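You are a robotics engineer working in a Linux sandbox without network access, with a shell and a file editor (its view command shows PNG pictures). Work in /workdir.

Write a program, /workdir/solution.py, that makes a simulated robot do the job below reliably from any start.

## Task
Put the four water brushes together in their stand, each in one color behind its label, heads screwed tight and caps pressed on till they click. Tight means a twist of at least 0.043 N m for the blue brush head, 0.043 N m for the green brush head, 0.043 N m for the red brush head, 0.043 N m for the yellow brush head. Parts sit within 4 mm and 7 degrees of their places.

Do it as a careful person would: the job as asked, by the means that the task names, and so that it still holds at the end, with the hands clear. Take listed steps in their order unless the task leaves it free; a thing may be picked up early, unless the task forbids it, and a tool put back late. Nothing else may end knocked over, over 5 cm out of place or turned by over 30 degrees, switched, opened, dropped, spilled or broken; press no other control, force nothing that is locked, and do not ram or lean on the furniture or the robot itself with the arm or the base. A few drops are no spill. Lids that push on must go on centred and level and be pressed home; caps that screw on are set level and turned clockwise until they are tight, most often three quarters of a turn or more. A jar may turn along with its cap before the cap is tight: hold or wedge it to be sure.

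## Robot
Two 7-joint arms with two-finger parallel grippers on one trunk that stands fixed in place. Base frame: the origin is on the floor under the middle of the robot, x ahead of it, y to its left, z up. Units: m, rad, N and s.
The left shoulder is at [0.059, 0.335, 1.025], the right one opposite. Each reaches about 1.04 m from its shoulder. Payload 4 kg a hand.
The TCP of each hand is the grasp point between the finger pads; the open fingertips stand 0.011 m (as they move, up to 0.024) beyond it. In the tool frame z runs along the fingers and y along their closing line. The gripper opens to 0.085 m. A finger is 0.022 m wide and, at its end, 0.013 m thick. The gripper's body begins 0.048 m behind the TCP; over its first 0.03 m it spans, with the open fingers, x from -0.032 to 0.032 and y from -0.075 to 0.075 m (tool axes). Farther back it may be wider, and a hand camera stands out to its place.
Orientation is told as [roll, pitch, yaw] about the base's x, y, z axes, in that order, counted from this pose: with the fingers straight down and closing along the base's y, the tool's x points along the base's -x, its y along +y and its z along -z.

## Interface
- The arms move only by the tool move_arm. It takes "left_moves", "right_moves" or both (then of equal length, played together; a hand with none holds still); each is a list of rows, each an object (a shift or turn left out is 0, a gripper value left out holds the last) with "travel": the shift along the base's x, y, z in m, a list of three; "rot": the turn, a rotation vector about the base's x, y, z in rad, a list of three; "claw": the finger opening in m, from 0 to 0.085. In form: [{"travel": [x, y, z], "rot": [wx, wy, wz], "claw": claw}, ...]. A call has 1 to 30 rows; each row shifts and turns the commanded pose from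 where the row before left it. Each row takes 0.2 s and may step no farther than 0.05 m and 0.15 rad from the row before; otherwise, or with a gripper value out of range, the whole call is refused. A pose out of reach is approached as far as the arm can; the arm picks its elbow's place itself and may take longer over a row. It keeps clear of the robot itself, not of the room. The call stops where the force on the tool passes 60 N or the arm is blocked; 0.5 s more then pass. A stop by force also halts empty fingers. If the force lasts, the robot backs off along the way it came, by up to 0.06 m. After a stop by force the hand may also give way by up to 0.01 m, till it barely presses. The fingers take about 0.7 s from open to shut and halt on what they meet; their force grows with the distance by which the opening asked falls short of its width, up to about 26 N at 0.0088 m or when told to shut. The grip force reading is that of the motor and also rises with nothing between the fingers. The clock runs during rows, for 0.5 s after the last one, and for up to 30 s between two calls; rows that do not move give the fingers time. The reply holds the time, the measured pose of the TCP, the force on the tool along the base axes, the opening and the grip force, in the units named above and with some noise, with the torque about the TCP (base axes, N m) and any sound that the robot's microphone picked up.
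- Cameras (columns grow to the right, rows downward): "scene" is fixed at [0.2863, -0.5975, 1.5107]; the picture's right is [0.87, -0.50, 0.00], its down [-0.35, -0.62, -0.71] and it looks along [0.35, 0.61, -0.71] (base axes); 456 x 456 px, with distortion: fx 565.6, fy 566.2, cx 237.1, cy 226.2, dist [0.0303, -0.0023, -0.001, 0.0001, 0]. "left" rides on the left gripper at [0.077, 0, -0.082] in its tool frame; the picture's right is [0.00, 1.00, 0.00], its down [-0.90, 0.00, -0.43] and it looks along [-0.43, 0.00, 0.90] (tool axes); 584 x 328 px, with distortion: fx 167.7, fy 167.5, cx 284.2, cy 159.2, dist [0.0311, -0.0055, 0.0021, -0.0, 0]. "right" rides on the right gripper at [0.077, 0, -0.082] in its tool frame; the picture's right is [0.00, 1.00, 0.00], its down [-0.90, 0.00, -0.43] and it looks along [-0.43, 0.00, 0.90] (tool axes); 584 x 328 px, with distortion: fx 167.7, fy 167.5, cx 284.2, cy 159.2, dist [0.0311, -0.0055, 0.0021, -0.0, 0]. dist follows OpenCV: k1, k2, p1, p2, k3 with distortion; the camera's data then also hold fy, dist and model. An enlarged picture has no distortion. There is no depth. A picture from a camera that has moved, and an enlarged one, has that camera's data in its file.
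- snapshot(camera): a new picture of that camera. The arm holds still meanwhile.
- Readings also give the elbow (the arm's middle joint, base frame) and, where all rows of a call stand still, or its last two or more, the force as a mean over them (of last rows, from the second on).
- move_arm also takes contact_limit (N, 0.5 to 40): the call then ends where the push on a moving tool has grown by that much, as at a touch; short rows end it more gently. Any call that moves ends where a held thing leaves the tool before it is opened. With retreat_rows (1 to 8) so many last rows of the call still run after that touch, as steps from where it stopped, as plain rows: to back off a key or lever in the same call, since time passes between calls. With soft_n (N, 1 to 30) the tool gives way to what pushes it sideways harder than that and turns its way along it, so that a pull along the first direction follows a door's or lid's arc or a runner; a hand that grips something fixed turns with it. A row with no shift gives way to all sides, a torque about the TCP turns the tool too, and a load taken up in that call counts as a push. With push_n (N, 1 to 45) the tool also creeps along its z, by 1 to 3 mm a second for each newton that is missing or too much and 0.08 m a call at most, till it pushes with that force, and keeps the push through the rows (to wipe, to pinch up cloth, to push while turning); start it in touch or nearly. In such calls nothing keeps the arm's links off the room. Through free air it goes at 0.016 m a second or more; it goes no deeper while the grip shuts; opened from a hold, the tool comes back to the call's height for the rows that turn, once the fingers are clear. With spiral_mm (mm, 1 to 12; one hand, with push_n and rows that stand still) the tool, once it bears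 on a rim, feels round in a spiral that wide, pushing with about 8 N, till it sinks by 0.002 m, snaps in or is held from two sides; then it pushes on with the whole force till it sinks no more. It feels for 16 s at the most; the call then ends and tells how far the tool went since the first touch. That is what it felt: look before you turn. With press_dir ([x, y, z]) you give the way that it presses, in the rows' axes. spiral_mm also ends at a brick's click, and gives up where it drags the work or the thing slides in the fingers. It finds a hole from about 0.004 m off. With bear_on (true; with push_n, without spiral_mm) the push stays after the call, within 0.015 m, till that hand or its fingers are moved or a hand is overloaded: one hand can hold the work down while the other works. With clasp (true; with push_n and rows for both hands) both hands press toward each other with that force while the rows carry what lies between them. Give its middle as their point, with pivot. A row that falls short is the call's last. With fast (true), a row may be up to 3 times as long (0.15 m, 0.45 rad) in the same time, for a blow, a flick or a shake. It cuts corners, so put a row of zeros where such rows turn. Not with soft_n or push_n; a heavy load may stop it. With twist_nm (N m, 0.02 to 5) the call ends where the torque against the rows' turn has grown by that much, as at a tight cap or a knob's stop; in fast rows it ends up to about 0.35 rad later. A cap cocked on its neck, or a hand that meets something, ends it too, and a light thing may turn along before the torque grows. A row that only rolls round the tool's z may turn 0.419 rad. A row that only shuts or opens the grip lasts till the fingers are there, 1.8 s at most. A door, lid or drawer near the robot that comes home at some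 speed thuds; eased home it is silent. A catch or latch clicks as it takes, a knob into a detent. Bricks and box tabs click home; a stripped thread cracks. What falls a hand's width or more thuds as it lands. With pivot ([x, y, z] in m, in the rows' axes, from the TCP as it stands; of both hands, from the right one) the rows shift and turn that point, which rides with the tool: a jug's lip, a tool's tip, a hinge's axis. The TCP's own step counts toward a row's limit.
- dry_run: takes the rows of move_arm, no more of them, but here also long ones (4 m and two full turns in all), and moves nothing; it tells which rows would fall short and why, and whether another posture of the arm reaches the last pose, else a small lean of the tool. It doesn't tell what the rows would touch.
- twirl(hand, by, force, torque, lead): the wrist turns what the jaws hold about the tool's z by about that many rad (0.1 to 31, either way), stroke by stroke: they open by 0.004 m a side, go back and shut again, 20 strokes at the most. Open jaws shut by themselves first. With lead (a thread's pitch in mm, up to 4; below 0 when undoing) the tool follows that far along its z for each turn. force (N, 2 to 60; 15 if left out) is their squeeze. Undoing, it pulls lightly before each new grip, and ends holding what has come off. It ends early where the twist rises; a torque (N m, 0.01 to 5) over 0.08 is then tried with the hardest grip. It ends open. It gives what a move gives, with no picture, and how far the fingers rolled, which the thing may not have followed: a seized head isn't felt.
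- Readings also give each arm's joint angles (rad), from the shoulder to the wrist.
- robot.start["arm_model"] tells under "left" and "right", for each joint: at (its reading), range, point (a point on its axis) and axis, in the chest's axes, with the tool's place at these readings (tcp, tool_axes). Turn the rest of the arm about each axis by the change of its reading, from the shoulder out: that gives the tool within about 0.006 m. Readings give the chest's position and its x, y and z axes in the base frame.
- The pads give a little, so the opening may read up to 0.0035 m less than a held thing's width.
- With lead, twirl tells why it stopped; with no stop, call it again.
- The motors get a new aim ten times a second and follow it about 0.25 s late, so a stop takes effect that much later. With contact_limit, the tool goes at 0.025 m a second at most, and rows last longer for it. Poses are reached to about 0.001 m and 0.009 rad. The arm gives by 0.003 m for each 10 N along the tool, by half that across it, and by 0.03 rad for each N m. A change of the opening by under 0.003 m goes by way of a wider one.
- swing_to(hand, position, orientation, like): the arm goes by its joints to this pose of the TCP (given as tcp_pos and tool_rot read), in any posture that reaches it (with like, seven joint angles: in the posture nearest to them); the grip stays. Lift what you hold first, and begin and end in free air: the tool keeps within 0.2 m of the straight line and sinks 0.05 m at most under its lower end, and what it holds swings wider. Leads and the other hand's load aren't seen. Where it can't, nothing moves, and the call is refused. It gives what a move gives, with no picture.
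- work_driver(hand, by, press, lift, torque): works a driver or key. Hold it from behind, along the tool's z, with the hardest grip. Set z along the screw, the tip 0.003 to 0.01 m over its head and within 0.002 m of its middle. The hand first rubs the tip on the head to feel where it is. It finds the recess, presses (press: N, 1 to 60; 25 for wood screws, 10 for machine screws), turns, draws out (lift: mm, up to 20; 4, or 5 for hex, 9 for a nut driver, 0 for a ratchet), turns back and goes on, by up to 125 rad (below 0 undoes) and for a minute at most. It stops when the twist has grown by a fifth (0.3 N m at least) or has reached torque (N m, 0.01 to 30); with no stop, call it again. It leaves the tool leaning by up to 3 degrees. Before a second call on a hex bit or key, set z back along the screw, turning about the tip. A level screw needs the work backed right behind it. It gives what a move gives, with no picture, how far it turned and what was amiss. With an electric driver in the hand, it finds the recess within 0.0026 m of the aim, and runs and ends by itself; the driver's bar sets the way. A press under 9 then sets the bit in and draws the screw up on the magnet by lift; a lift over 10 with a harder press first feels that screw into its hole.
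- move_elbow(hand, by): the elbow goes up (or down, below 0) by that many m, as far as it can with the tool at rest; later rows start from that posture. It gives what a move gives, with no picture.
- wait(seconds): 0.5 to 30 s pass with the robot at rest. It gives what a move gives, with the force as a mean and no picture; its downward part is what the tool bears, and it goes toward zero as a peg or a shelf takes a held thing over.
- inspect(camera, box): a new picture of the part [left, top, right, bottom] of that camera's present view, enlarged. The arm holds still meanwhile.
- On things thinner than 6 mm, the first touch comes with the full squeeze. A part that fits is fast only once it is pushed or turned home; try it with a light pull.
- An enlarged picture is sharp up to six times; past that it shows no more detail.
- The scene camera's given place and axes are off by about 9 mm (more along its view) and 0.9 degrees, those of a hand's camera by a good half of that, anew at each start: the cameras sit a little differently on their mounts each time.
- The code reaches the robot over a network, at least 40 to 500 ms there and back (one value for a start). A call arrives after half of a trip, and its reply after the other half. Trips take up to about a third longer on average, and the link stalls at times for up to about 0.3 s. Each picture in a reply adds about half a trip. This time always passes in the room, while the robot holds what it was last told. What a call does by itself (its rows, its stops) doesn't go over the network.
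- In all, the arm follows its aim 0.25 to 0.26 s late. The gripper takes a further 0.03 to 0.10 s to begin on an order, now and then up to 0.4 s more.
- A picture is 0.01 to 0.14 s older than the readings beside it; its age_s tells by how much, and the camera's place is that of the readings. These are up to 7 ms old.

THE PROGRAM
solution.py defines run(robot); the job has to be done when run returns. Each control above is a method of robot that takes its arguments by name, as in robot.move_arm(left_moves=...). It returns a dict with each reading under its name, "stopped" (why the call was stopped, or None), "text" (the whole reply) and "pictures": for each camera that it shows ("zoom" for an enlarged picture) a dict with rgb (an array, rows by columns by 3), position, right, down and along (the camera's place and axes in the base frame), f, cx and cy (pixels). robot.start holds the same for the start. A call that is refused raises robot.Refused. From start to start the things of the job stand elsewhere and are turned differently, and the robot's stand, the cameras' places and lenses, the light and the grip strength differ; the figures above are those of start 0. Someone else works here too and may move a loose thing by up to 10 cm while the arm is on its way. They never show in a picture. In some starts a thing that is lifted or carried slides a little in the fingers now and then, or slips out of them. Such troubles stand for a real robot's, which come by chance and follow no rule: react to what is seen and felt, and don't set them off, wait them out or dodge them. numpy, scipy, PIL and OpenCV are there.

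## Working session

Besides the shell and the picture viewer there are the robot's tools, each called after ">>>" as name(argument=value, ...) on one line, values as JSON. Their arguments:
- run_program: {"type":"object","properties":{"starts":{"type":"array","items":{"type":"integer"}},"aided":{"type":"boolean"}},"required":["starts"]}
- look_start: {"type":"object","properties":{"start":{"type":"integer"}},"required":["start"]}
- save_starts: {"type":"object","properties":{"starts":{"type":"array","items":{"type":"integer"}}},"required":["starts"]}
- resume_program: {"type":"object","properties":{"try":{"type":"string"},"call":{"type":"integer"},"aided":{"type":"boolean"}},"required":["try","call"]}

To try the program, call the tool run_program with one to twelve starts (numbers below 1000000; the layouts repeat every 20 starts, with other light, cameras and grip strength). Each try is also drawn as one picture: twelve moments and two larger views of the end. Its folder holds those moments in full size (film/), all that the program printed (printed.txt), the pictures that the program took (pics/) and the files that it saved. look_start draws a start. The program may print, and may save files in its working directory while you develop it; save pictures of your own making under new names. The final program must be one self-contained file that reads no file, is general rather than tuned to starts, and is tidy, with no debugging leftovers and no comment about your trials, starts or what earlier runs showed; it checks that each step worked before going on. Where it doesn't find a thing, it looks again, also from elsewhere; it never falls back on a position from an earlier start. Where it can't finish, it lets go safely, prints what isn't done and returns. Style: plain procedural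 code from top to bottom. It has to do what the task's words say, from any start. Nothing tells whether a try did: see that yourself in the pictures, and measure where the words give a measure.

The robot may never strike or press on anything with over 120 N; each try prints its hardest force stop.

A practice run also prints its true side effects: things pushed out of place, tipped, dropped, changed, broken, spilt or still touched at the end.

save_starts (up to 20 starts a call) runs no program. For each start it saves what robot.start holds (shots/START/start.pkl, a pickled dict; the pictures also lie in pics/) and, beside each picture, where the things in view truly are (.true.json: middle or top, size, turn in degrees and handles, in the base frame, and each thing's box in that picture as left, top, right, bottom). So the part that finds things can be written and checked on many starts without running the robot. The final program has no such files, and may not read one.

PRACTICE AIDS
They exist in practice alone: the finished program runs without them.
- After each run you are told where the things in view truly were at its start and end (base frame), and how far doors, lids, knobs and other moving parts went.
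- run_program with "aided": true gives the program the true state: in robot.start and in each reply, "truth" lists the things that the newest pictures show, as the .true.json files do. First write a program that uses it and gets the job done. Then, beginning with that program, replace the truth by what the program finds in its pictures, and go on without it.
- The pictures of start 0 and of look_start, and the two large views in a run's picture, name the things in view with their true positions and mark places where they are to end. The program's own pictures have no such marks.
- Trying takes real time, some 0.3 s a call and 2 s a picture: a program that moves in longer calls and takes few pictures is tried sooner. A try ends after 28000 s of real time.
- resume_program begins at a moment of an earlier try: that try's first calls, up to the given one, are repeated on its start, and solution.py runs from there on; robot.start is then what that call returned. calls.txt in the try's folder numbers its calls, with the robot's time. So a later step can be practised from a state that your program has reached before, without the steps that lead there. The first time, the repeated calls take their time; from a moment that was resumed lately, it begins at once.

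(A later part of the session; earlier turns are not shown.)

```bash
cd /workdir; cat src/a_base.py src/b_motion.py
```

```text
"""Puts four water brushes together in their stand: all barrels, then all heads, then all caps.

One hand carries a part while the other hand's camera watches from the side. Things are found by
fitting the outlines of their shapes to their colour in the pictures. A pose is a pair
(position, rotation matrix) in the base frame; angles are in degrees.
"""
import itertools

import cv2
import numpy as np
from scipy.ndimage import uniform_filter1d
from scipy.spatial.transform import Rotation

MM = 0.001
AHEAD, ACROSS, UP = np.eye(3)
CORNERS = np.vstack([np.eye(3), -np.eye(3)])
KINDS = ("barrel", "head", "cap")
OTHER = {"left": "right", "right": "left"}
SIDE = {"left": 1, "right": -1}

# Hue, hue tolerance and least saturation of each colour.
COLOURS = {"blue": (212, 24, 0.32), "green": (134, 26, 0.34), "red": (2, 13, 0.45), "yellow": (52, 12, 0.54)}

# A part is a stack of convex pieces (coloured or not, rings); a ring is (height, half width,
# half depth, corner radius) in mm. A part's origin is the middle of its bottom end.
SHAPES = {
    "barrel": [(True, [(0, 8, 5.5, 3.7), (1.2, 9, 6.5, 4.7), (77, 9, 6.5, 4.7), (82, 7.3, 5.3, 4)]),
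               (True, [(82, 3.8, 3.8, 3.8), (87.2, 3.8, 3.8, 3.8), (90, 3, 3, 3)])],
    "head": [(True, [(0, 6.9, 6.9, 6.9), (1.2, 7.9, 7.9, 7.9), (21.5, 7.9, 7.9, 7.9), (22.5, 6.9, 6.9, 6.9)]),
             (False, [(22.5, 4.3, 4.3, 4.3), (30, 4.3, 4.3, 4.3), (38.7, 1.8, 1.8, 1.8)])],
    "cap": [(True, [(0, 6.75, 6.75, 6.75), (4.5, 6.75, 6.75, 6.75)]),
            (False, [(4.5, 6.75, 6.75, 6.75), (8.8, 6.75, 6.75, 6.75)]),
            (True, [(8.8, 6.75, 6.75, 6.75), (40.5, 6.75, 6.75, 6.75), (42, 5.5, 5.5, 5.5)])],
}
LENGTH = {"barrel": 90 * MM, "head": 54 * MM, "cap": 42 * MM}
SHAFT = {"barrel": 82 * MM, "head": 22.5 * MM, "cap": 42 * MM}
WIDTH = {"barrel": 18 * MM, "head": 16 * MM, "cap": 13.5 * MM}
THICKNESS = {"barrel": 13 * MM, "head": 16 * MM, "cap": 13.5 * MM}
COLOUR_MIDDLE = {"barrel": 43 * MM, "head": 11 * MM, "cap": 25 * MM}
FREE_END = {"barrel": 38 * MM, "head": 7.5 * MM, "cap": 17 * MM}

# Heights over the floor of a hole at which a part first meets its place, and at which it is home.
MOUTH = {"barrel": 30.1 * MM, "head": 90 * MM, "cap": 136 * MM}
SEAT = {"barrel": 0.0, "head": 82 * MM, "cap": 104 * MM}
CAUGHT = {"barrel": 6 * MM, "head": 1.3 * MM, "cap": 20 * MM}

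# The torque of a tight head (N m), the torque for each degree that a grip gives, and the angle by
# which a barrel can turn either way in its hole.
TIGHT, SPRING, PLAY = 0.043, 0.038, 5.5

# How much wider than a part the fingers open, how high over its place a part is looked at, how far
# the open hand rises to get clear of a part, and the tilts of the tool against a part's axis.
GAP, HOVER, WITHDRAWAL = 15 * MM, 14 * MM, 55 * MM
TILTS = [0] + [sign * tilt for tilt in (8, 15, 22, 30, 38, 47, 55, 65, 75, 88, 105) for sign in (1, -1)]

# The cost from which on a grip does not serve to mount a part.
MAKESHIFT = 12

# The stand's frame has its origin in the middle of its top, x along the row and y toward the holes.
STAND_HEIGHT = 42.1 * MM
SLOTS = np.array([-90, -30, 30, 90]) * MM
LABEL = (24 * MM, 6.5 * MM, 2 * MM)
LABEL_Y, HOLE_Y = -26.7 * MM, 7 * MM
BOARD, RESTS = 8 * MM, 16 * MM

UPPER_ARM, FOREARM, HAND_LENGTH = 0.4208, 0.3143, 0.3095
FARTHEST_ASIDE = 0.64
JOINT_LOW = np.array([-110, 8, 22, -165, 10, -163])
JOINT_HIGH = np.array([110, 110, 141, 165, 112, 163])
PADS = np.array([0.0, 0.0, 0.015])
CAMERA_PLACE = np.array([0.077, 0.0, -0.082])
CAMERA_AXES = np.array([[0, 1, 0], [-0.9026, 0, -0.4305], [-0.4305, 0, 0.9026]]).T

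ROBOT = {}      # the link to the robot and the places of its shoulders
READINGS = {}   # the newest readings
MOUNT = {}      # for each hand, how its camera differs from what is told of it
LOAD = {}       # for each hand, the part in it
SCENE = {}      # the table's height, the stand's pose and the order of its labels
LOOSE = []      # the parts that were seen lying or standing about
STACKED = {}    # for each colour, how many parts are in the stand
DONE = set()    # the (kind, colour) that were checked to be home


class Setback(Exception):
    """A step did not come out as it should."""


# ---------------------------------------------------------------- geometry

def turn(axis, degrees):
    return Rotation.from_rotvec(np.radians(degrees) * np.asarray(axis, float)).as_matrix()


def rotvec(rotation):
    return Rotation.from_matrix(rotation).as_rotvec()


def unit(vector):
    return vector / np.linalg.norm(vector)


def arccos(cosine):
    return np.degrees(np.arccos(np.clip(cosine, -1, 1)))


def azimuth(vector):
    return np.degrees(np.arctan2(vector[1], vector[0]))


def direction(bearing, elevation=0.0):
    a, e = np.radians([bearing, elevation])
    return np.array([np.cos(e) * np.cos(a), np.cos(e) * np.sin(a), np.sin(e)])


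def wrap(degrees, period=360):
    return (degrees + period / 2) % period - period / 2


def attitude(yaw, tilt):
    """Tool rotation with level jaws; at yaw 0 a positive tilt points the fingers forward."""
    across, fingers = direction(yaw + 90), direction(yaw, tilt - 90)
    return np.column_stack([direction(yaw + 180, -tilt), across, fingers])


def yaw_of(rotation):
    return azimuth(rotation[:, 1]) - 90


def place(pose, points):
    return pose[0] + np.asarray(points) @ pose[1].T


def compose(a, b):
    return place(a, b[0]), a[1] @ b[1]


def inverse(pose):
    return -pose[0] @ pose[1], pose[1].T


def shifted(pose, shift):
    return pose[0] + shift, pose[1]


def ring(height, half_width, half_depth, corner):
    angles = np.radians(np.arange(6, 360, 12))
    rays = np.column_stack([np.cos(angles), np.sin(angles)])
    outline = np.sign(rays) * [half_width - corner, half_depth - corner] + corner * rays
    return np.column_stack([outline, np.full(len(rays), height)])


def body(kind, above=0.0):
    """The pieces of a part, from this height on."""
    return [(coloured, np.maximum(MM * np.vstack([ring(*r) for r in rings]), [-1, -1, above]))
            for coloured, rings in SHAPES[kind]]


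def label_body(colour):
    return [(True, ring(0, *LABEL) + [SCENE["slots"][colour], LABEL_Y, 0])]


def socket(colour, height=0.0):
    """The upright pose at this height over the floor of a colour's hole."""
    return compose(SCENE["stand"], (np.array([SCENE["slots"][colour], HOLE_Y, height - MOUTH["barrel"]]), np.eye(3)))


# ---------------------------------------------------------------- the hands and the room they need

def tool_pose(hand):
    rotation = Rotation.from_euler("xyz", READINGS[hand + "_tool_rot"]).as_matrix() @ attitude(0, 0)
    return np.array(READINGS[hand + "_tcp_pos"]), rotation


def wrist_of(pose):
    return place(pose, -HAND_LENGTH * UP)


def hand_boxes(opening):
    """Boxes (lower corner, upper corner) in the tool frame that enclose the hand; the pads come first."""
    half, tip = opening / 2, 0.0237 - 0.0127 * (max(opening, 0) / 0.085) ** 2.3
    finger = np.array([[[-0.011, half, tip - 0.0375], [0.011, half + 0.0075, tip]],
                       [[-0.011, half + 0.005, tip - 0.045], [0.011, half + 0.014, tip - 0.006]],
                       [[-0.0195, half, -0.06], [0.0195, half + 0.034, tip - 0.042]]])
    mirrored = finger.copy()
    mirrored[:, :, 1] = -finger[:, ::-1, 1]
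    rest = [[[-0.032, -0.06, -0.078], [0.032, 0.06, -0.048]],
            [[-0.04, -0.06, -0.15], [0.04, 0.06, -0.078]],
            [[0.058, -0.02, -0.12], [0.108, 0.02, -0.068]],
            [[-0.047, -0.048, -0.22], [0.085, 0.048, -0.15]],
            [[-0.047, -0.047, -0.35], [0.047, 0.047, -0.22]]]
    return np.concatenate([np.stack([finger, mirrored], axis=1).reshape(6, 2, 3), rest])


def bulk(hand):
    """The hand's boxes with one more for the part in it."""
    boxes, part = hand_boxes(READINGS[hand + "_width"]), LOAD[hand]
    if part is None:
        return boxes
    ends = place(part["grip"], [0 * UP, LENGTH[part["kind"]] * UP])
    return np.concatenate([boxes, [[ends.min(axis=0) - 0.007, ends.max(axis=0) + 0.007]]])


def lowest(pose, boxes):
    return pose[0][2] + np.minimum(boxes[:, 0] * pose[1][2], boxes[:, 1] * pose[1][2]).sum(axis=1).min()


def balls_at(points, radius):
    return np.column_stack([points, np.full(len(points), radius)])


def part_balls(kind, pose):
    heights = np.arange(0.006, LENGTH[kind] - 0.002, 0.006)
    radii = np.where((kind == "head") & (heights > 0.025), 0.004, WIDTH[kind] / 2)
    return np.column_stack([place(pose, np.outer(heights, UP)), radii])


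def forearm_balls(hand, pose):
    swivel, lean = posture(hand, pose)[:2]
    elbow = ROBOT[hand + " shoulder"] + UPPER_ARM * direction(swivel, 90 - lean)
    return balls_at(np.linspace(elbow, wrist_of(pose), 8), 0.052)


def arm_balls(hand, pose):
    """Balls (x, y, z, radius) that fill a forearm and its hand with narrowly opened fingers."""
    side = [[0, 0.02, 0.006, 0.019], [0, 0.03, -0.036, 0.03], [0, 0.022, -0.08, 0.046], [0, 0.022, -0.125, 0.048]]
    balls = np.vstack([side, np.multiply(side, [1, -1, 1, 1]), [0.083, 0, -0.094, 0.035], [0.045, 0, -0.185, 0.055],
                       [[0, 0, z, 0.055] for z in np.arange(-0.16, -0.36, -0.04)]])
    return np.vstack([np.column_stack([place(pose, balls[:, :3]), balls[:, 3]]), forearm_balls(hand, pose)])


def other_arm(hand):
    return arm_balls(OTHER[hand], tool_pose(OTHER[hand]))


def obstacles(skip=None):
    """Balls that fill the stand, the leaflet, the brushes and the loose parts, but for one colour or part."""
    balls = [np.zeros((1, 4))]
    if "stand" in SCENE:
        top = [(x, y, -0.008) for x in np.linspace(-0.119, 0.119, 21) for y in np.linspace(-0.044, 0.044, 8)]
        balls += [balls_at(place(SCENE["stand"], top), 0.008), SCENE["leaflet"]]
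        balls += [part_balls(kind, socket(colour, SEAT[kind]))
                  for colour in COLOURS if colour != skip for kind in KINDS[:STACKED[colour]]]
    balls += [part_balls(part["kind"], part["pose"]) for part in LOOSE if part is not skip]
    return np.vstack(balls)


def clearance(pose, boxes, balls):
    local = place(inverse(pose), balls[:, :3])[:, None]
    beyond = np.maximum(boxes[:, 0] - local, local - boxes[:, 1])
    distance = np.linalg.norm(np.maximum(beyond, 0), axis=2) + np.minimum(beyond.max(axis=2), 0)
    return (distance.min(axis=1) - balls[:, 3]).min()


def arm_clearance(hand, pose, boxes, balls):
    forearm = forearm_balls(hand, pose)[:, None]
    gaps = np.linalg.norm(forearm[..., :3] - balls[:, :3], axis=2) - forearm[..., 3] - balls[:, 3]
    return min(clearance(pose, boxes, balls), gaps.min())


def posture(hand, pose):
    """The angles of the joints 1, 2 and 4 to 7 that reach a pose with the elbow at its highest."""
    wrist = wrist_of(pose) - ROBOT[hand + " shoulder"]
    span = np.linalg.norm(wrist)
    lean = arccos(wrist[2] / span) - arccos((span ** 2 + UPPER_ARM ** 2 - FOREARM ** 2) / (2 * span * UPPER_ARM))
    bend = arccos((span ** 2 - UPPER_ARM ** 2 - FOREARM ** 2) / (2 * UPPER_ARM * FOREARM))
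    local = attitude(azimuth(wrist), 180 - lean - bend).T @ pose[1]
    return np.array([azimuth(wrist), lean, bend,
                     -azimuth(local[:, 2]), arccos(local[2, 2]), azimuth(local[2])])


def pose_at(hand, joints):
    swivel, lean, bend, roll, pitch, spin = joints
    forearm = attitude(swivel, 180 - lean - bend)
    rotation = forearm @ Rotation.from_euler("ZYZ", [-roll, pitch, 180 - spin], degrees=True).as_matrix()
    arm = UPPER_ARM * direction(swivel, 90 - lean) + FOREARM * forearm[:, 2] + HAND_LENGTH * rotation[:, 2]
    return ROBOT[hand + " shoulder"] + arm, rotation


def joint_angles(hand, joints):
    """A posture as the seven readings of that arm, in degrees."""
    return np.insert(joints, 2, 0) * np.where(np.arange(7) % 2, 1, -SIDE[hand])


def in_reach(hand, *poses, spare=0):
    """Whether the arm reaches these poses one after the other and keeps away from the sides of the room."""
    postures = np.array([posture(hand, pose) for pose in poses])
    return (((postures > JOINT_LOW + spare) & (postures < JOINT_HIGH - spare)).all()
            and (abs(np.diff(postures, axis=0)) < 90).all()
            and all(max(abs(pose[0][1]), abs(wrist_of(pose)[1])) < FARTHEST_ASIDE for pose in poses))


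# ---------------------------------------------------------------- moving

def loose_part(part, pose, floor):
    return {"kind": part["kind"], "colour": part["colour"], "pose": pose, "floor": floor, "score": 1}


def call(control, **arguments):
    """Runs a control of the robot; a part that leaves the fingers is a setback."""
    reply = getattr(ROBOT["link"], control)(**arguments)
    READINGS.update(reply)
    for hand, part in LOAD.items():
        if part is not None and READINGS[hand + "_width"] < 6 * MM:
            set_opening(hand, WIDTH[part["kind"]] + GAP)
            below = np.append(place(tool_pose(hand), PADS)[:2], SCENE["table"])
            LOOSE.append(loose_part(part, (below + COLOUR_MIDDLE[part["kind"]] * ACROSS, turn(AHEAD, 90)), below[2]))
            raise Setback("it left the fingers")
    return reply


def play(hand, rows, may_stop=False, **options):
    for first in range(0, len(rows), 30):
        reply = call("move_arm", **{hand + "_moves": rows[first:first + 30]}, **options)
        if reply["stopped"] and not may_stop:
            raise Setback(reply["stopped"])
        if reply["stopped"]:
            break
    return reply


def rows_through(poses):
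    return [{"travel": (b[0] - a[0]).tolist(), "rot": rotvec(b[1] @ a[1].T).tolist()}
            for a, b in zip(poses, poses[1:])]


def line(start, goal, step):
    shift, spin = goal[0] - start[0], rotvec(goal[1] @ start[1].T)
    count = int(max(np.linalg.norm(shift) / step, np.linalg.norm(spin) / 0.14)) + 1
    return [(start[0] + s * shift, Rotation.from_rotvec(s * spin).as_matrix() @ start[1])
            for s in np.linspace(0, 1, count + 1)]


def move_to(hand, goal, step=0.035, **options):
    return play(hand, rows_through(line(tool_pose(hand), goal, step)), **options)


def move_by(hand, shift, step=0.035, **options):
    return move_to(hand, shifted(tool_pose(hand), shift), step, **options)


def set_opening(hand, opening):
    LOAD[hand] = None
    play(hand, [{"claw": opening}], may_stop=True)


def settle(hand, goal, tolerance):
    """Creeps up on a pose; the arm overshoots small corrections, so each takes out only a share."""
    for _ in range(5):
        now = tool_pose(hand)
        miss, spin = goal[0] - now[0], rotvec(goal[1] @ now[1].T)
        weighted = np.linalg.norm(miss * [1, 1, 0.4])
        askew = np.linalg.norm(spin) > 0.012
        if weighted < tolerance and not askew:
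            return
        share = 0.75 if weighted > 1.5 * MM else 0.5
        move_to(hand, (now[0] + share * miss, Rotation.from_rotvec(0.6 * askew * spin).as_matrix() @ now[1]))


def swing(hand, start, goal, splits=2):
    """Goes by the joints from one posture to the next, in halves if need be; tells whether there was a way."""
    position, rotation = pose_at(hand, goal)
    orientation = Rotation.from_matrix(rotation @ attitude(0, 0).T).as_euler("xyz")
    try:
        reply = call("swing_to", hand=hand, position=position.tolist(), orientation=orientation.tolist(),
                     like=np.radians(joint_angles(hand, goal)).tolist())
    except ROBOT["link"].Refused:
        middle = (start + goal) / 2
        return splits > 0 and swing(hand, start, middle, splits - 1) and swing(hand, middle, goal, splits - 1)
    if reply["stopped"]:
        raise Setback(reply["stopped"])
    return True


def raised(hand, pose, floor, boxes):
    """The pose lifted until all of the hand is over the floor, and drawn into reach."""
    lifted = shifted(pose, max(0, floor - lowest(pose, boxes)) * UP)
    outward = direction(posture(hand, pose)[0])
    choices = (shifted(lifted, step * outward) for step in sorted(np.arange(-15, 16) / 100, key=abs))
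    return next((choice for choice in choices if in_reach(hand, choice)), lifted)


def postures_between(first, last, strides):
    return np.linspace(first, last, int(max(abs(last - first) / strides)) + 2)


def crossings(hand, start, goal, floor, boxes):
    """Ways between two poses as lists of postures; a part is carried in a straight line if the arm can do so."""
    strides = np.array([45, 45, 45, 70, 70, 140]) * (1 if LOAD[hand] is None else 0.6)
    stages = postures_between(posture(hand, start), posture(hand, goal), strides)
    if LOAD[hand] is not None:
        straight = [raised(hand, (point, pose_at(hand, joints)[1]), floor, boxes)
                    for point, joints in zip(np.linspace(start[0], goal[0], len(stages)), stages)]
        if in_reach(hand, *straight):
            yield [posture(hand, pose) for pose in straight]
    yield stages


def route(hand, goal, least):
    """The postures of the lowest clear crossing from above the tool to above the goal, or None."""
    start, boxes = tool_pose(hand), bulk(hand)
    balls = np.vstack([obstacles(), other_arm(hand)])
    for floor in SCENE["table"] + np.arange(least, 0.3, 0.015):
        up, down = raised(hand, start, floor, boxes), raised(hand, goal, floor, boxes)
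        legs = [[arm_clearance(hand, pose, boxes, balls) for pose in line(end, over, 0.01)]
                for end, over in ((start, up), (goal, down))]
        if not in_reach(hand, goal, down) or any(min(leg) < min(leg[0], 0.01) - 0.004 for leg in legs):
            continue
        for stages in crossings(hand, up, down, floor, boxes):
            poses = (pose_at(hand, joints) for first, last in zip(stages, stages[1:])
                     for joints in postures_between(first, last, [1, 1, 1, 2, 2, 5]))
            if all(lowest(pose, boxes) > SCENE["table"] + 0.068 and arm_clearance(hand, pose, boxes, balls)
                   > min(0.014, 0.004 + np.linalg.norm(pose[0] - up[0]) / 5) for pose in poses):
                return stages
    return None


def travel(hand, goal):
    """Goes up, across and down to the goal; tells whether there was a clear way."""
    usual = joint_angles(hand, posture(hand, tool_pose(hand)))
    twisted = abs(np.degrees(READINGS[hand + "_joint angles"]) - usual)[4:].max() > 90
    stages = route(hand, goal, 0.25 if twisted else 0.075)
    if stages is None:
        return False
    up, down = pose_at(hand, stages[0]), pose_at(hand, stages[-1])
    if np.linalg.norm(up[0] - tool_pose(hand)[0]) > 3 * MM:
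        move_to(hand, up)
    if not all(swing(hand, first, last) for first, last in zip(stages, stages[1:])):
        return False
    if np.linalg.norm(down[0] - goal[0]) > 2 * MM:
        play(hand, rows_through(line(down, goal, 0.02)), contact_limit=6)
    return True


def withdraw(hand):
    """Takes a hand out to its side, with a part in it over the table; tells whether there was a way."""
    position = np.array([SCENE["stand"][0][0] if LOAD[hand] else 0.46, 0.38 * SIDE[hand], SCENE["table"] + 0.22])
    rotations = [tool_pose(hand)[1]] * bool(LOAD[hand]) + [attitude(yaw * SIDE[hand], 0) for yaw in (120, 40, 200)]
    return any(travel(hand, (position, rotation)) for rotation in rotations)


def park(hand):
    if not (withdraw(hand) or withdraw(OTHER[hand]) and withdraw(hand)):
        raise Setback(f"the {hand} hand finds no way out")
```

```bash
cd /workdir; cat src/c_vision.py
```

```text
# ---------------------------------------------------------------- pictures

def camera_pose(hand, tool):
    mount = MOUNT[hand]
    nominal = compose(tool, (CAMERA_PLACE, CAMERA_AXES))
    return compose(nominal, (mount[:3], Rotation.from_rotvec(mount[3:6]).as_matrix()))


def eye(view, mount=None):
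    mount = MOUNT[view["hand"]] if mount is None else mount
    return compose(view["told"], (mount[:3], Rotation.from_rotvec(mount[3:6]).as_matrix()))


def project(view, points, mount=None):
    mount = MOUNT[view["hand"]] if mount is None else mount
    local = place(inverse(eye(view, mount)), points)
    return view["centre"] + view["f"] * (1 + mount[6]) * local[..., :2] / np.maximum(local[..., 2:], 0.004)


def on_level(view, pixel, height):
    """Where the ray through a pixel meets the level plane at this height."""
    origin, axes = eye(view)
    ray = axes @ np.append((pixel - view["centre"]) / (view["f"] * (1 + MOUNT[view["hand"]][6])), 1)
    return origin + ray * (height - origin[2]) / min(ray[2], -1e-3)


def pixels_per_metre(view, point):
    return view["f"] / max(place(inverse(eye(view)), point)[2], 0.02)


def ramp(values, width):
    return np.clip(values / width + 0.5, 0, 1)


def make_view(hand, shot, screens):
    """A picture with a map of each colour, in which dim reflections beside a coloured thing do not count."""
    axes = Rotation.from_matrix(np.column_stack([shot["right"], shot["down"], shot["along"]])).as_matrix()
    smooth = cv2.GaussianBlur(shot["rgb"].astype(np.float32), (0, 0), 0.8)
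    hue, saturation, value = cv2.split(cv2.cvtColor(smooth, cv2.COLOR_RGB2HSV))
    chroma, paint = saturation * value, {}
    for colour, (middle, spread, least) in COLOURS.items():
        match = ramp(spread - abs(wrap(hue - middle)), 5) * ramp(saturation - least, 0.12) * ramp(chroma - 5, 4)
        strongest_near = cv2.dilate(match * chroma, np.ones((31, 31), np.uint8))
        paint[colour] = match * ramp(chroma / (strongest_near + 1) - 0.2, 0.1)
    return {"hand": hand, "told": (place(tool_pose(hand), CAMERA_PLACE), axes), "f": shot["f"],
            "centre": np.array([shot["cx"], shot["cy"]]), "smooth": smooth, "paint": paint,
            "wood": (abs(hue - 24) < 20) & (saturation > 0.3), "glare": value > 245, "screens": screens}


def picture(hand, points, margin):
    """An enlarged picture of these points and a margin around them."""
    call("wait", seconds=0.5)
    lens = ROBOT["link"].start["pictures"][hand]
    size = np.array(lens["rgb"].shape[1::-1])
    padded = np.reshape(points, (-1, 1, 3)) + margin * CORNERS
    local = place(inverse(camera_pose(hand, tool_pose(hand))), padded.reshape(-1, 3))
    pixels = np.clip([lens["cx"], lens["cy"]] + lens["f"] * local[:, :2] / np.maximum(local[:, 2:], 0.02), 0, size)
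    half = size * max((np.ptp(pixels, axis=0) / size).max(), 1 / 5.8) / 2
    middle = np.clip((pixels.min(axis=0) + pixels.max(axis=0)) / 2, half, size - half)
    box = [int(round(edge)) for edge in (*(middle - half), *(middle + half))]
    shot = call("inspect", camera=hand, box=box)["pictures"]["zoom"]
    hands = [place(tool_pose(side), list(itertools.product(*box.T)))
             for side in SIDE for box in hand_boxes(READINGS[side + "_width"])[:7]]
    brushes = [place(socket(colour, SEAT[kind]), 1.05 * points) for colour in COLOURS
               for kind in KINDS[:STACKED[colour]] for _, points in body(kind, MOUTH[kind] * (kind == "barrel"))]
    return make_view(hand, shot, (hands, brushes))


def viewpoints(hand, points, bearings, elevation, distance):
    """Tool poses from which the camera sees all the points clear of the fingers, the best ones first."""
    now, boxes = posture(hand, tool_pose(hand)), bulk(hand)
    rotations = np.array([attitude(yaw, tilt) for yaw in range(0, 360, 15) for tilt in range(-50, 61, 10)])
    options = []
    for (rank, bearing), higher, farther in itertools.product(enumerate(bearings), (0, 10, 20), (0, 0.04, 0.08)):
        origin = points[0] + (distance + farther) * direction(bearing, elevation + higher)
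        sight = (points - origin) @ rotations @ CAMERA_AXES
        across, down = (sight[..., :2] / np.maximum(sight[..., 2:], MM)).T
        for k in np.flatnonzero(((abs(across) < 1.2) & (down > -0.82) & (down < 0.05)).all(axis=0)):
            pose = (origin - rotations[k] @ CAMERA_PLACE, rotations[k])
            if lowest(pose, boxes) > SCENE["table"] + 0.07 and in_reach(hand, pose):
                joints = posture(hand, pose)
                cost = (rank / 4 + higher / 8 + farther / 0.05 + across[0, k] ** 2 + (down[0, k] + 0.3) ** 2
                        + abs(joints - now).max() / 150 + max(0, 30 - joints[4]) / 20)
                options.append((cost, pose))
    return [pose for _, pose in sorted(options, key=lambda option: option[0])]


def in_sight(points, origin, screens):
    sight = np.linspace(points, [origin], 25)[4:].reshape(-1, 1, 3)
    return (np.linalg.norm(sight - screens[:, :3], axis=2) - screens[:, 3]).min() > 0.007


def look(hand, points, bearings, elevation, distance, reserved=()):
    """Brings the camera to about this elevation and distance from the first point; tells whether it got there.

    Nothing may hide the first two points. The bearings come in the order of preference. The reserved
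    poses are kept free for the other hand, which will be in the first of them when the picture is taken.
    """
    points, boxes = np.array(points), bulk(hand)
    poses = viewpoints(hand, points, bearings, elevation, distance)
    for _ in range(2):
        balls = [obstacles()] + [arm_balls(OTHER[hand], pose) for pose in (*reserved, tool_pose(OTHER[hand]))]
        screens, balls = np.vstack(balls[:2]), np.vstack(balls)
        screens = screens[np.linalg.norm(screens[:, :2] - points[0, :2], axis=1) > 0.035]
        other_wrist = wrist_of(tool_pose(OTHER[hand]))
        suitable = (pose for pose in poses if SIDE[hand] * (wrist_of(pose) - other_wrist)[1] > 0
                    and arm_clearance(hand, pose, boxes, balls) > 0.016
                    and in_sight(points[:2], place(pose, CAMERA_PLACE), screens))
        if any(travel(hand, pose) for pose in itertools.islice(suitable, 12)):
            return True
        park(OTHER[hand])
    return False


def around(bearing):
    return bearing + np.array([0, 12, -12, 24, -24, 40, -40])


# ---------------------------------------------------------------- fitting outlines

def sample(image, pixels):
    pixels = np.asarray(pixels, np.float32)
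    grid = pixels.reshape(-1, 1, 2) if pixels.ndim == 2 else pixels
    values = cv2.remap(image, grid[..., 0], grid[..., 1], cv2.INTER_LINEAR, borderMode=cv2.BORDER_REPLICATE)
    return values[:, 0] if pixels.ndim == 2 else values


def fill(mask, pixels, value):
    hull = cv2.convexHull(np.clip(pixels, -3000, 3000).astype(np.float32))
    cv2.fillConvexPoly(mask, np.round(hull * 16).astype(np.int32), value, shift=4)


def draw(view, pieces, pose, mount=None):
    """An image of the body: 1 where its colour shows, 2 where another piece does, 3 where it is hidden."""
    origin = eye(view)[0]
    mask = np.zeros(view["glare"].shape, np.uint8)
    rays = np.array([place(pose, points.mean(axis=0)) - origin for _, points in pieces])
    for k in np.argsort(-np.linalg.norm(rays, axis=1)):
        fill(mask, project(view, place(pose, pieces[k][1]), mount), 1 if pieces[k][0] else 2)
    for screens, axes, margin in zip(view["screens"], (3, 2), (4 * MM, -8 * MM)):
        for corners in screens:
            behind = np.linalg.norm((corners.mean(axis=0) - origin)[:axes]) - np.linalg.norm(rays.mean(axis=0)[:axes])
            if behind < margin and place(inverse(eye(view)), corners)[:, 2].min() > 0.01:
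                fill(mask, project(view, corners), 3)
    mask[:3], mask[-3:], mask[:, :3], mask[:, -3:] = 3, 3, 3, 3
    return mask


def mask_at(mask, pixels):
    columns, rows = np.clip(np.round(pixels).astype(int), 0, np.array(mask.shape[::-1]) - 1).T
    return mask[rows, columns]


def outline(mask, pixels, wanted=1):
    """Spots on the visible outline, as a matrix that blends the corners, with outward normals."""
    corners = np.vstack(pixels)
    blends, normals, first = [], [], 0
    for piece in pixels:
        hull = first + cv2.convexHull(piece.astype(np.float32), returnPoints=False)[:, 0]
        first += len(piece)
        edges = corners[np.roll(hull, -1)] - corners[hull]
        lengths = np.linalg.norm(edges, axis=1) + 1e-9
        along = np.arange(0, lengths.sum(), max(2.5, lengths.sum() / 150))
        k = np.searchsorted(np.cumsum(lengths)[:-1], along, side="right")
        share = 1 - (np.cumsum(lengths)[k] - along) / lengths[k]
        blend = np.zeros((len(k), len(corners)))
        blend[np.arange(len(k)), hull[k]] = 1 - share
        blend[np.arange(len(k)), np.roll(hull, -1)[k]] += share
        blends.append(blend)
        normals.append(edges[k][:, ::-1] * [1, -1] / lengths[k, None])
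    blends, normals = np.vstack(blends), np.vstack(normals)
    ahead, behind = (mask_at(mask, blends @ corners + step * normals) for step in (1.8, -1.8))
    kept = ((ahead == wanted) != (behind == wanted)) & (ahead != 3) & (behind != 3)
    return blends[kept], (normals * np.where(behind == wanted, 1, -1)[:, None])[kept]


def find_edges(view, colour, spots, normals, scale, reach):
    """How far along each normal the colour's edge lies, in pixels, and how sure that is."""
    inner, outer = int(max(2, 1.8 * MM * scale)), int(max(2, MM * scale))
    reach = max(reach * scale, 0.6)
    half = int(2.5 * reach) + inner + 3
    steps = np.arange(-half, half + 1)
    probes = spots[:, None] + steps[:, None] * normals[:, None]
    slope = np.linalg.norm(np.gradient(sample(view["smooth"], probes), axis=1), axis=2)
    before, after = np.roll(slope, 1, axis=1), np.roll(slope, -1, axis=1)
    weight = (slope >= before) * (slope > after) * slope ** 2 / (slope ** 2 + 12)
    if colour:
        paint = sample(view["paint"][colour], probes)
        inside = np.roll(uniform_filter1d(paint, inner, axis=1), (inner + 1) // 2, axis=1)
        outside = np.roll(uniform_filter1d(paint, outer, axis=1), -(outer // 2 + 2), axis=1)
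        weight *= np.clip(2.5 * inside - 0.2, 0, 1) * (1 - outside) ** 2
    found = steps + np.clip(0.5 * (after - before) / (2 * slope - before - after + 1e-6), -0.5, 0.5)
    weight *= np.exp(-0.5 * (found / reach) ** 2) * (abs(steps) < half - inner)
    total = weight.sum(axis=1) + 1e-9
    return (weight * found).sum(axis=1) / total, total / (total + 0.2)


def fit(jobs, arrange, count, reach):
    """Fits unknowns, each of standard deviation 1, so that bodies cover their colour in the views.

    A job is (view, colour, pieces); arrange(unknowns) gives the bodies' pose and the camera's mount.
    """
    def pixels_at(unknowns):
        pose, mount = arrange(unknowns)
        return [[project(view, place(pose, points), mount) for _, points in pieces] for view, _, pieces in jobs]

    unknowns = np.zeros(count)
    for reach in np.geomspace(reach, 0.18 * MM, 4 + int(2.5 * np.log2(reach / (0.18 * MM)))):
        pose, mount = arrange(unknowns)
        now = pixels_at(unknowns)
        nudged = [pixels_at(unknowns + 0.01 * step) for step in np.eye(count)]
        stiffness, pull = np.eye(count), -unknowns
        for k, (view, colour, pieces) in enumerate(jobs):
            blends, normals = outline(draw(view, pieces, pose, mount), now[k])
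            if len(blends) < 5:
                continue
            corners, scale = np.vstack(now[k]), pixels_per_metre(view, place(pose, pieces[0][1].mean(axis=0)))
            offsets, weights = find_edges(view, colour, blends @ corners, normals, scale, reach)
            slopes = np.column_stack([(blends @ (np.vstack(other[k]) - corners) * normals).sum(axis=1) / 0.01
                                      for other in nudged])
            weights *= min(1, 25 / len(weights)) / (0.3 ** 2 + (0.3 * reach * scale) ** 2)
            stiffness = stiffness + slopes.T @ (weights[:, None] * slopes)
            pull = pull + slopes.T @ (weights * offsets)
        unknowns = unknowns + np.linalg.solve(stiffness, pull)
    return arrange(unknowns)


def fit_pose(jobs, pose, shifts, turns, reach, pivot=None):
    """Fits a pose that is uncertain by these shifts (m) and these turns (degrees) about the pivot."""
    pivot = pose[0] if pivot is None else pivot
    shifts, turns = np.reshape(shifts, (-1, 3)), np.reshape(turns, (-1, 3))

    def arrange(unknowns):
        spin = turn(unknowns[len(shifts):] @ turns, 1)
        return (pivot + unknowns[:len(shifts)] @ shifts + spin @ (pose[0] - pivot), spin @ pose[1]), None

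    return fit(jobs, arrange, len(shifts) + len(turns), reach)[0]


def agreement(view, colour, pieces, pose, wanted=1):
    """From 0 to 1: how well the picture shows this body at this pose."""
    pixels = [project(view, place(pose, points)) for _, points in pieces]
    mask = draw(view, pieces, pose)
    mask[view["glare"] & (mask == 1) & (view["paint"][colour] < 0.5)] = 3
    blends, normals = outline(mask, pixels, wanted)
    if len(blends) < 10 or not (mask == wanted).any():
        return 0.0
    scale = pixels_per_metre(view, place(pose, pieces[0][1].mean(axis=0)))
    sure = find_edges(view, colour if wanted == 1 else None, blends @ np.vstack(pixels), normals, scale, 0.3 * MM)[1]
    share = view["paint"][colour][mask == wanted].mean()
    return min(1, 1.25 * sure.mean()) * (share if wanted == 1 else 1 - share)


def blobs(view, colour, height, thinnest):
    """Patches of a colour as (middle, length, bearing, image), laid onto the level plane at this height."""
    shape = np.array(view["glare"].shape[::-1])
    size = int(np.clip(thinnest * pixels_per_metre(view, on_level(view, shape / 2, height)), 1, 15))
    mask = cv2.morphologyEx((view["paint"][colour] > 0.5).astype(np.uint8), cv2.MORPH_OPEN,
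                            cv2.getStructuringElement(cv2.MORPH_ELLIPSE, (size, size)))
    found = []
    for contour in cv2.findContours(mask, cv2.RETR_EXTERNAL, cv2.CHAIN_APPROX_SIMPLE)[0]:
        if cv2.contourArea(contour) > 15:
            hull = np.array([on_level(view, pixel, height)[:2] for pixel in cv2.convexHull(contour)[:, 0]])
            middle, sides, angle = cv2.minAreaRect(hull.astype(np.float32))
            image = cv2.drawContours(np.zeros_like(mask), [contour], 0, 1, -1) > 0
            found.append((np.array([*middle, height]), max(sides), angle + 90 * (sides[1] > sides[0]), image))
    return found


# ---------------------------------------------------------------- the stand and the cameras

def stand_agreement(view, pose):
    """The mean agreement of the two labels that show best."""
    return np.mean(sorted(agreement(view, colour, label_body(colour), pose) for colour in COLOURS)[-2:])


def colour_share(view, bodies, pose):
    """The share of what is to be seen of these (colour, pieces) that has its colour."""
    values = np.concatenate([view["paint"][colour][(draw(view, pieces, pose) == 1) & ~view["glare"]]
                             for colour, pieces in bodies])
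    return (values.sum() + 20) / (len(values) + 20)


def fit_stand(views, reach):
    """Corrects the stand's pose if one view shows it about there and none denies it; tells whether so."""
    labels = [(colour, label_body(colour)) for colour in COLOURS]
    pose = fit_pose([(view, *label) for view in views for label in labels], SCENE["stand"], reach * np.eye(3)[:2],
                    4 * UP, reach)
    if (max(stand_agreement(view, pose) for view in views) < 0.45
            or min(colour_share(view, labels, pose) for view in views) < 0.35):
        return False
    SCENE["stand"] = pose
    return True


def spot_stand(view):
    """Looks for the row of four labels with the wooden top behind it, and reads their order."""
    height = SCENE["table"] + STAND_HEIGHT
    marks = [(colour, middle) for colour in COLOURS for middle, length, _, _ in blobs(view, colour, height, 4 * MM)
             if 0.025 < length < 0.07]
    patch = np.array([(x, LABEL_Y + y, 0) for x in np.linspace(-0.02, 0.02, 5) for y in (-0.002, 0.002)])
    top = np.array([(x, y, 0) for x in np.linspace(-0.115, 0.115, 12) for y in (-0.005, 0.025, 0.04)])
    orders = [tuple(SCENE["slots"])] if "slots" in SCENE else list(itertools.permutations(COLOURS))
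    best = (3.1, None, None)
    for (first, a), (second, b) in itertools.permutations(marks, 2):
        for i, j in itertools.combinations(range(4), 2):
            if first == second or abs(np.linalg.norm(b - a) / (SLOTS[j] - SLOTS[i]) - 1) > 0.15:
                continue
            rotation = turn(UP, azimuth(b - a))
            pose = ((a + b) / 2 - rotation @ [(SLOTS[i] + SLOTS[j]) / 2, LABEL_Y, 0], rotation)
            labels = [project(view, place(pose, patch + [slot, 0, 0])) for slot in SLOTS]
            shown = {colour: [sample(view["paint"][colour], label).mean() for label in labels] for colour in COLOURS}
            wood = mask_at(view["wood"], project(view, place(pose, top))).mean()
            for order in orders:
                score = sum(shown[colour][k] for k, colour in enumerate(order)) + wood
                if score > best[0]:
                    best = (score, pose, order)
    if best[1] is not None:
        SCENE["stand"], SCENE["slots"] = best[1], dict(zip(best[2], SLOTS))
        leaflet = [(0.13 + 0.5 * z, y, z - STAND_HEIGHT) for y in np.linspace(-0.2, 0.2, 15)
                   for z in np.linspace(0, 0.26, 10)]
        SCENE.setdefault("leaflet", balls_at(best[1][0] + leaflet, 0.03))
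    return best[1] is not None


def find_stand(hand):
    """Looks down on the table from one place after another until the stand shows."""
    for x, y in ((0.5, 0), (0.56, 0.08), (0.42, -0.05), (0.52, 0.25), (0.52, -0.25)):
        pose = (np.array([x, y + 0.05 * SIDE[hand], SCENE["table"] + 0.3]), attitude(10 * SIDE[hand], 15))
        if travel(hand, raised(hand, pose, 0, bulk(hand))):
            area = [(x + ahead, y + aside, SCENE["table"]) for ahead in (-0.08, 0.24) for aside in (-0.2, 0.2)]
            if spot_stand(picture(hand, area, 0.0)):
                return
    raise Setback("the stand is not to be seen")


def calibration_views(hand):
    views = []
    labels = place(SCENE["stand"], [(slot, LABEL_Y, 0) for slot in SLOTS])
    for yaw, tilt, distance in ((20, 35, 0.2), (100, -22, 0.22), (170, -35, 0.19), (180, 0, 0.25), (265, 45, 0.19),
                                (270, 60, 0.3), (320, 55, 0.22)):
        for share in (1, 0.7, 0.4, 0):
            rotation = attitude(yaw * SIDE[hand], share * tilt)
            sight = rotation @ CAMERA_AXES @ [0, -0.33, 0.94]
            pose = (labels.mean(axis=0) - distance * sight - rotation @ CAMERA_PLACE, rotation)
            pose = raised(hand, pose, SCENE["table"] + 0.09, bulk(hand))
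            if posture(hand, pose)[4] > 20 and travel(hand, pose):
                views.append(picture(hand, labels, 0.035))
                break
    return views


def calibrate(hand):
    """Finds how the camera sits on its hand from views of the labels from several sides."""
    for _ in range(3):
        views, stand = calibration_views(hand), SCENE["stand"]

        def arrange(unknowns):
            pose = (stand[0] + unknowns[:3] * [0.01, 0.01, 0.005], turn(UP, 3 * unknowns[3]) @ stand[1])
            return pose, unknowns[4:] * [0.005, 0.005, 0.005, 0.008, 0.008, 0.008, 0.006]

        jobs = [(view, colour, label_body(colour)) for view in views for colour in COLOURS]
        SCENE["stand"], MOUNT[hand] = fit(jobs, arrange, 11, 9 * MM)
        if len(views) >= 4 and min(stand_agreement(view, SCENE["stand"]) for view in views) > 0.5:
            SCENE["table"] = SCENE["stand"][0][2] - STAND_HEIGHT
            return
        MOUNT[hand] = np.zeros(7)
        find_stand(hand)
    raise Setback(f"the {hand} camera could not be calibrated")
```

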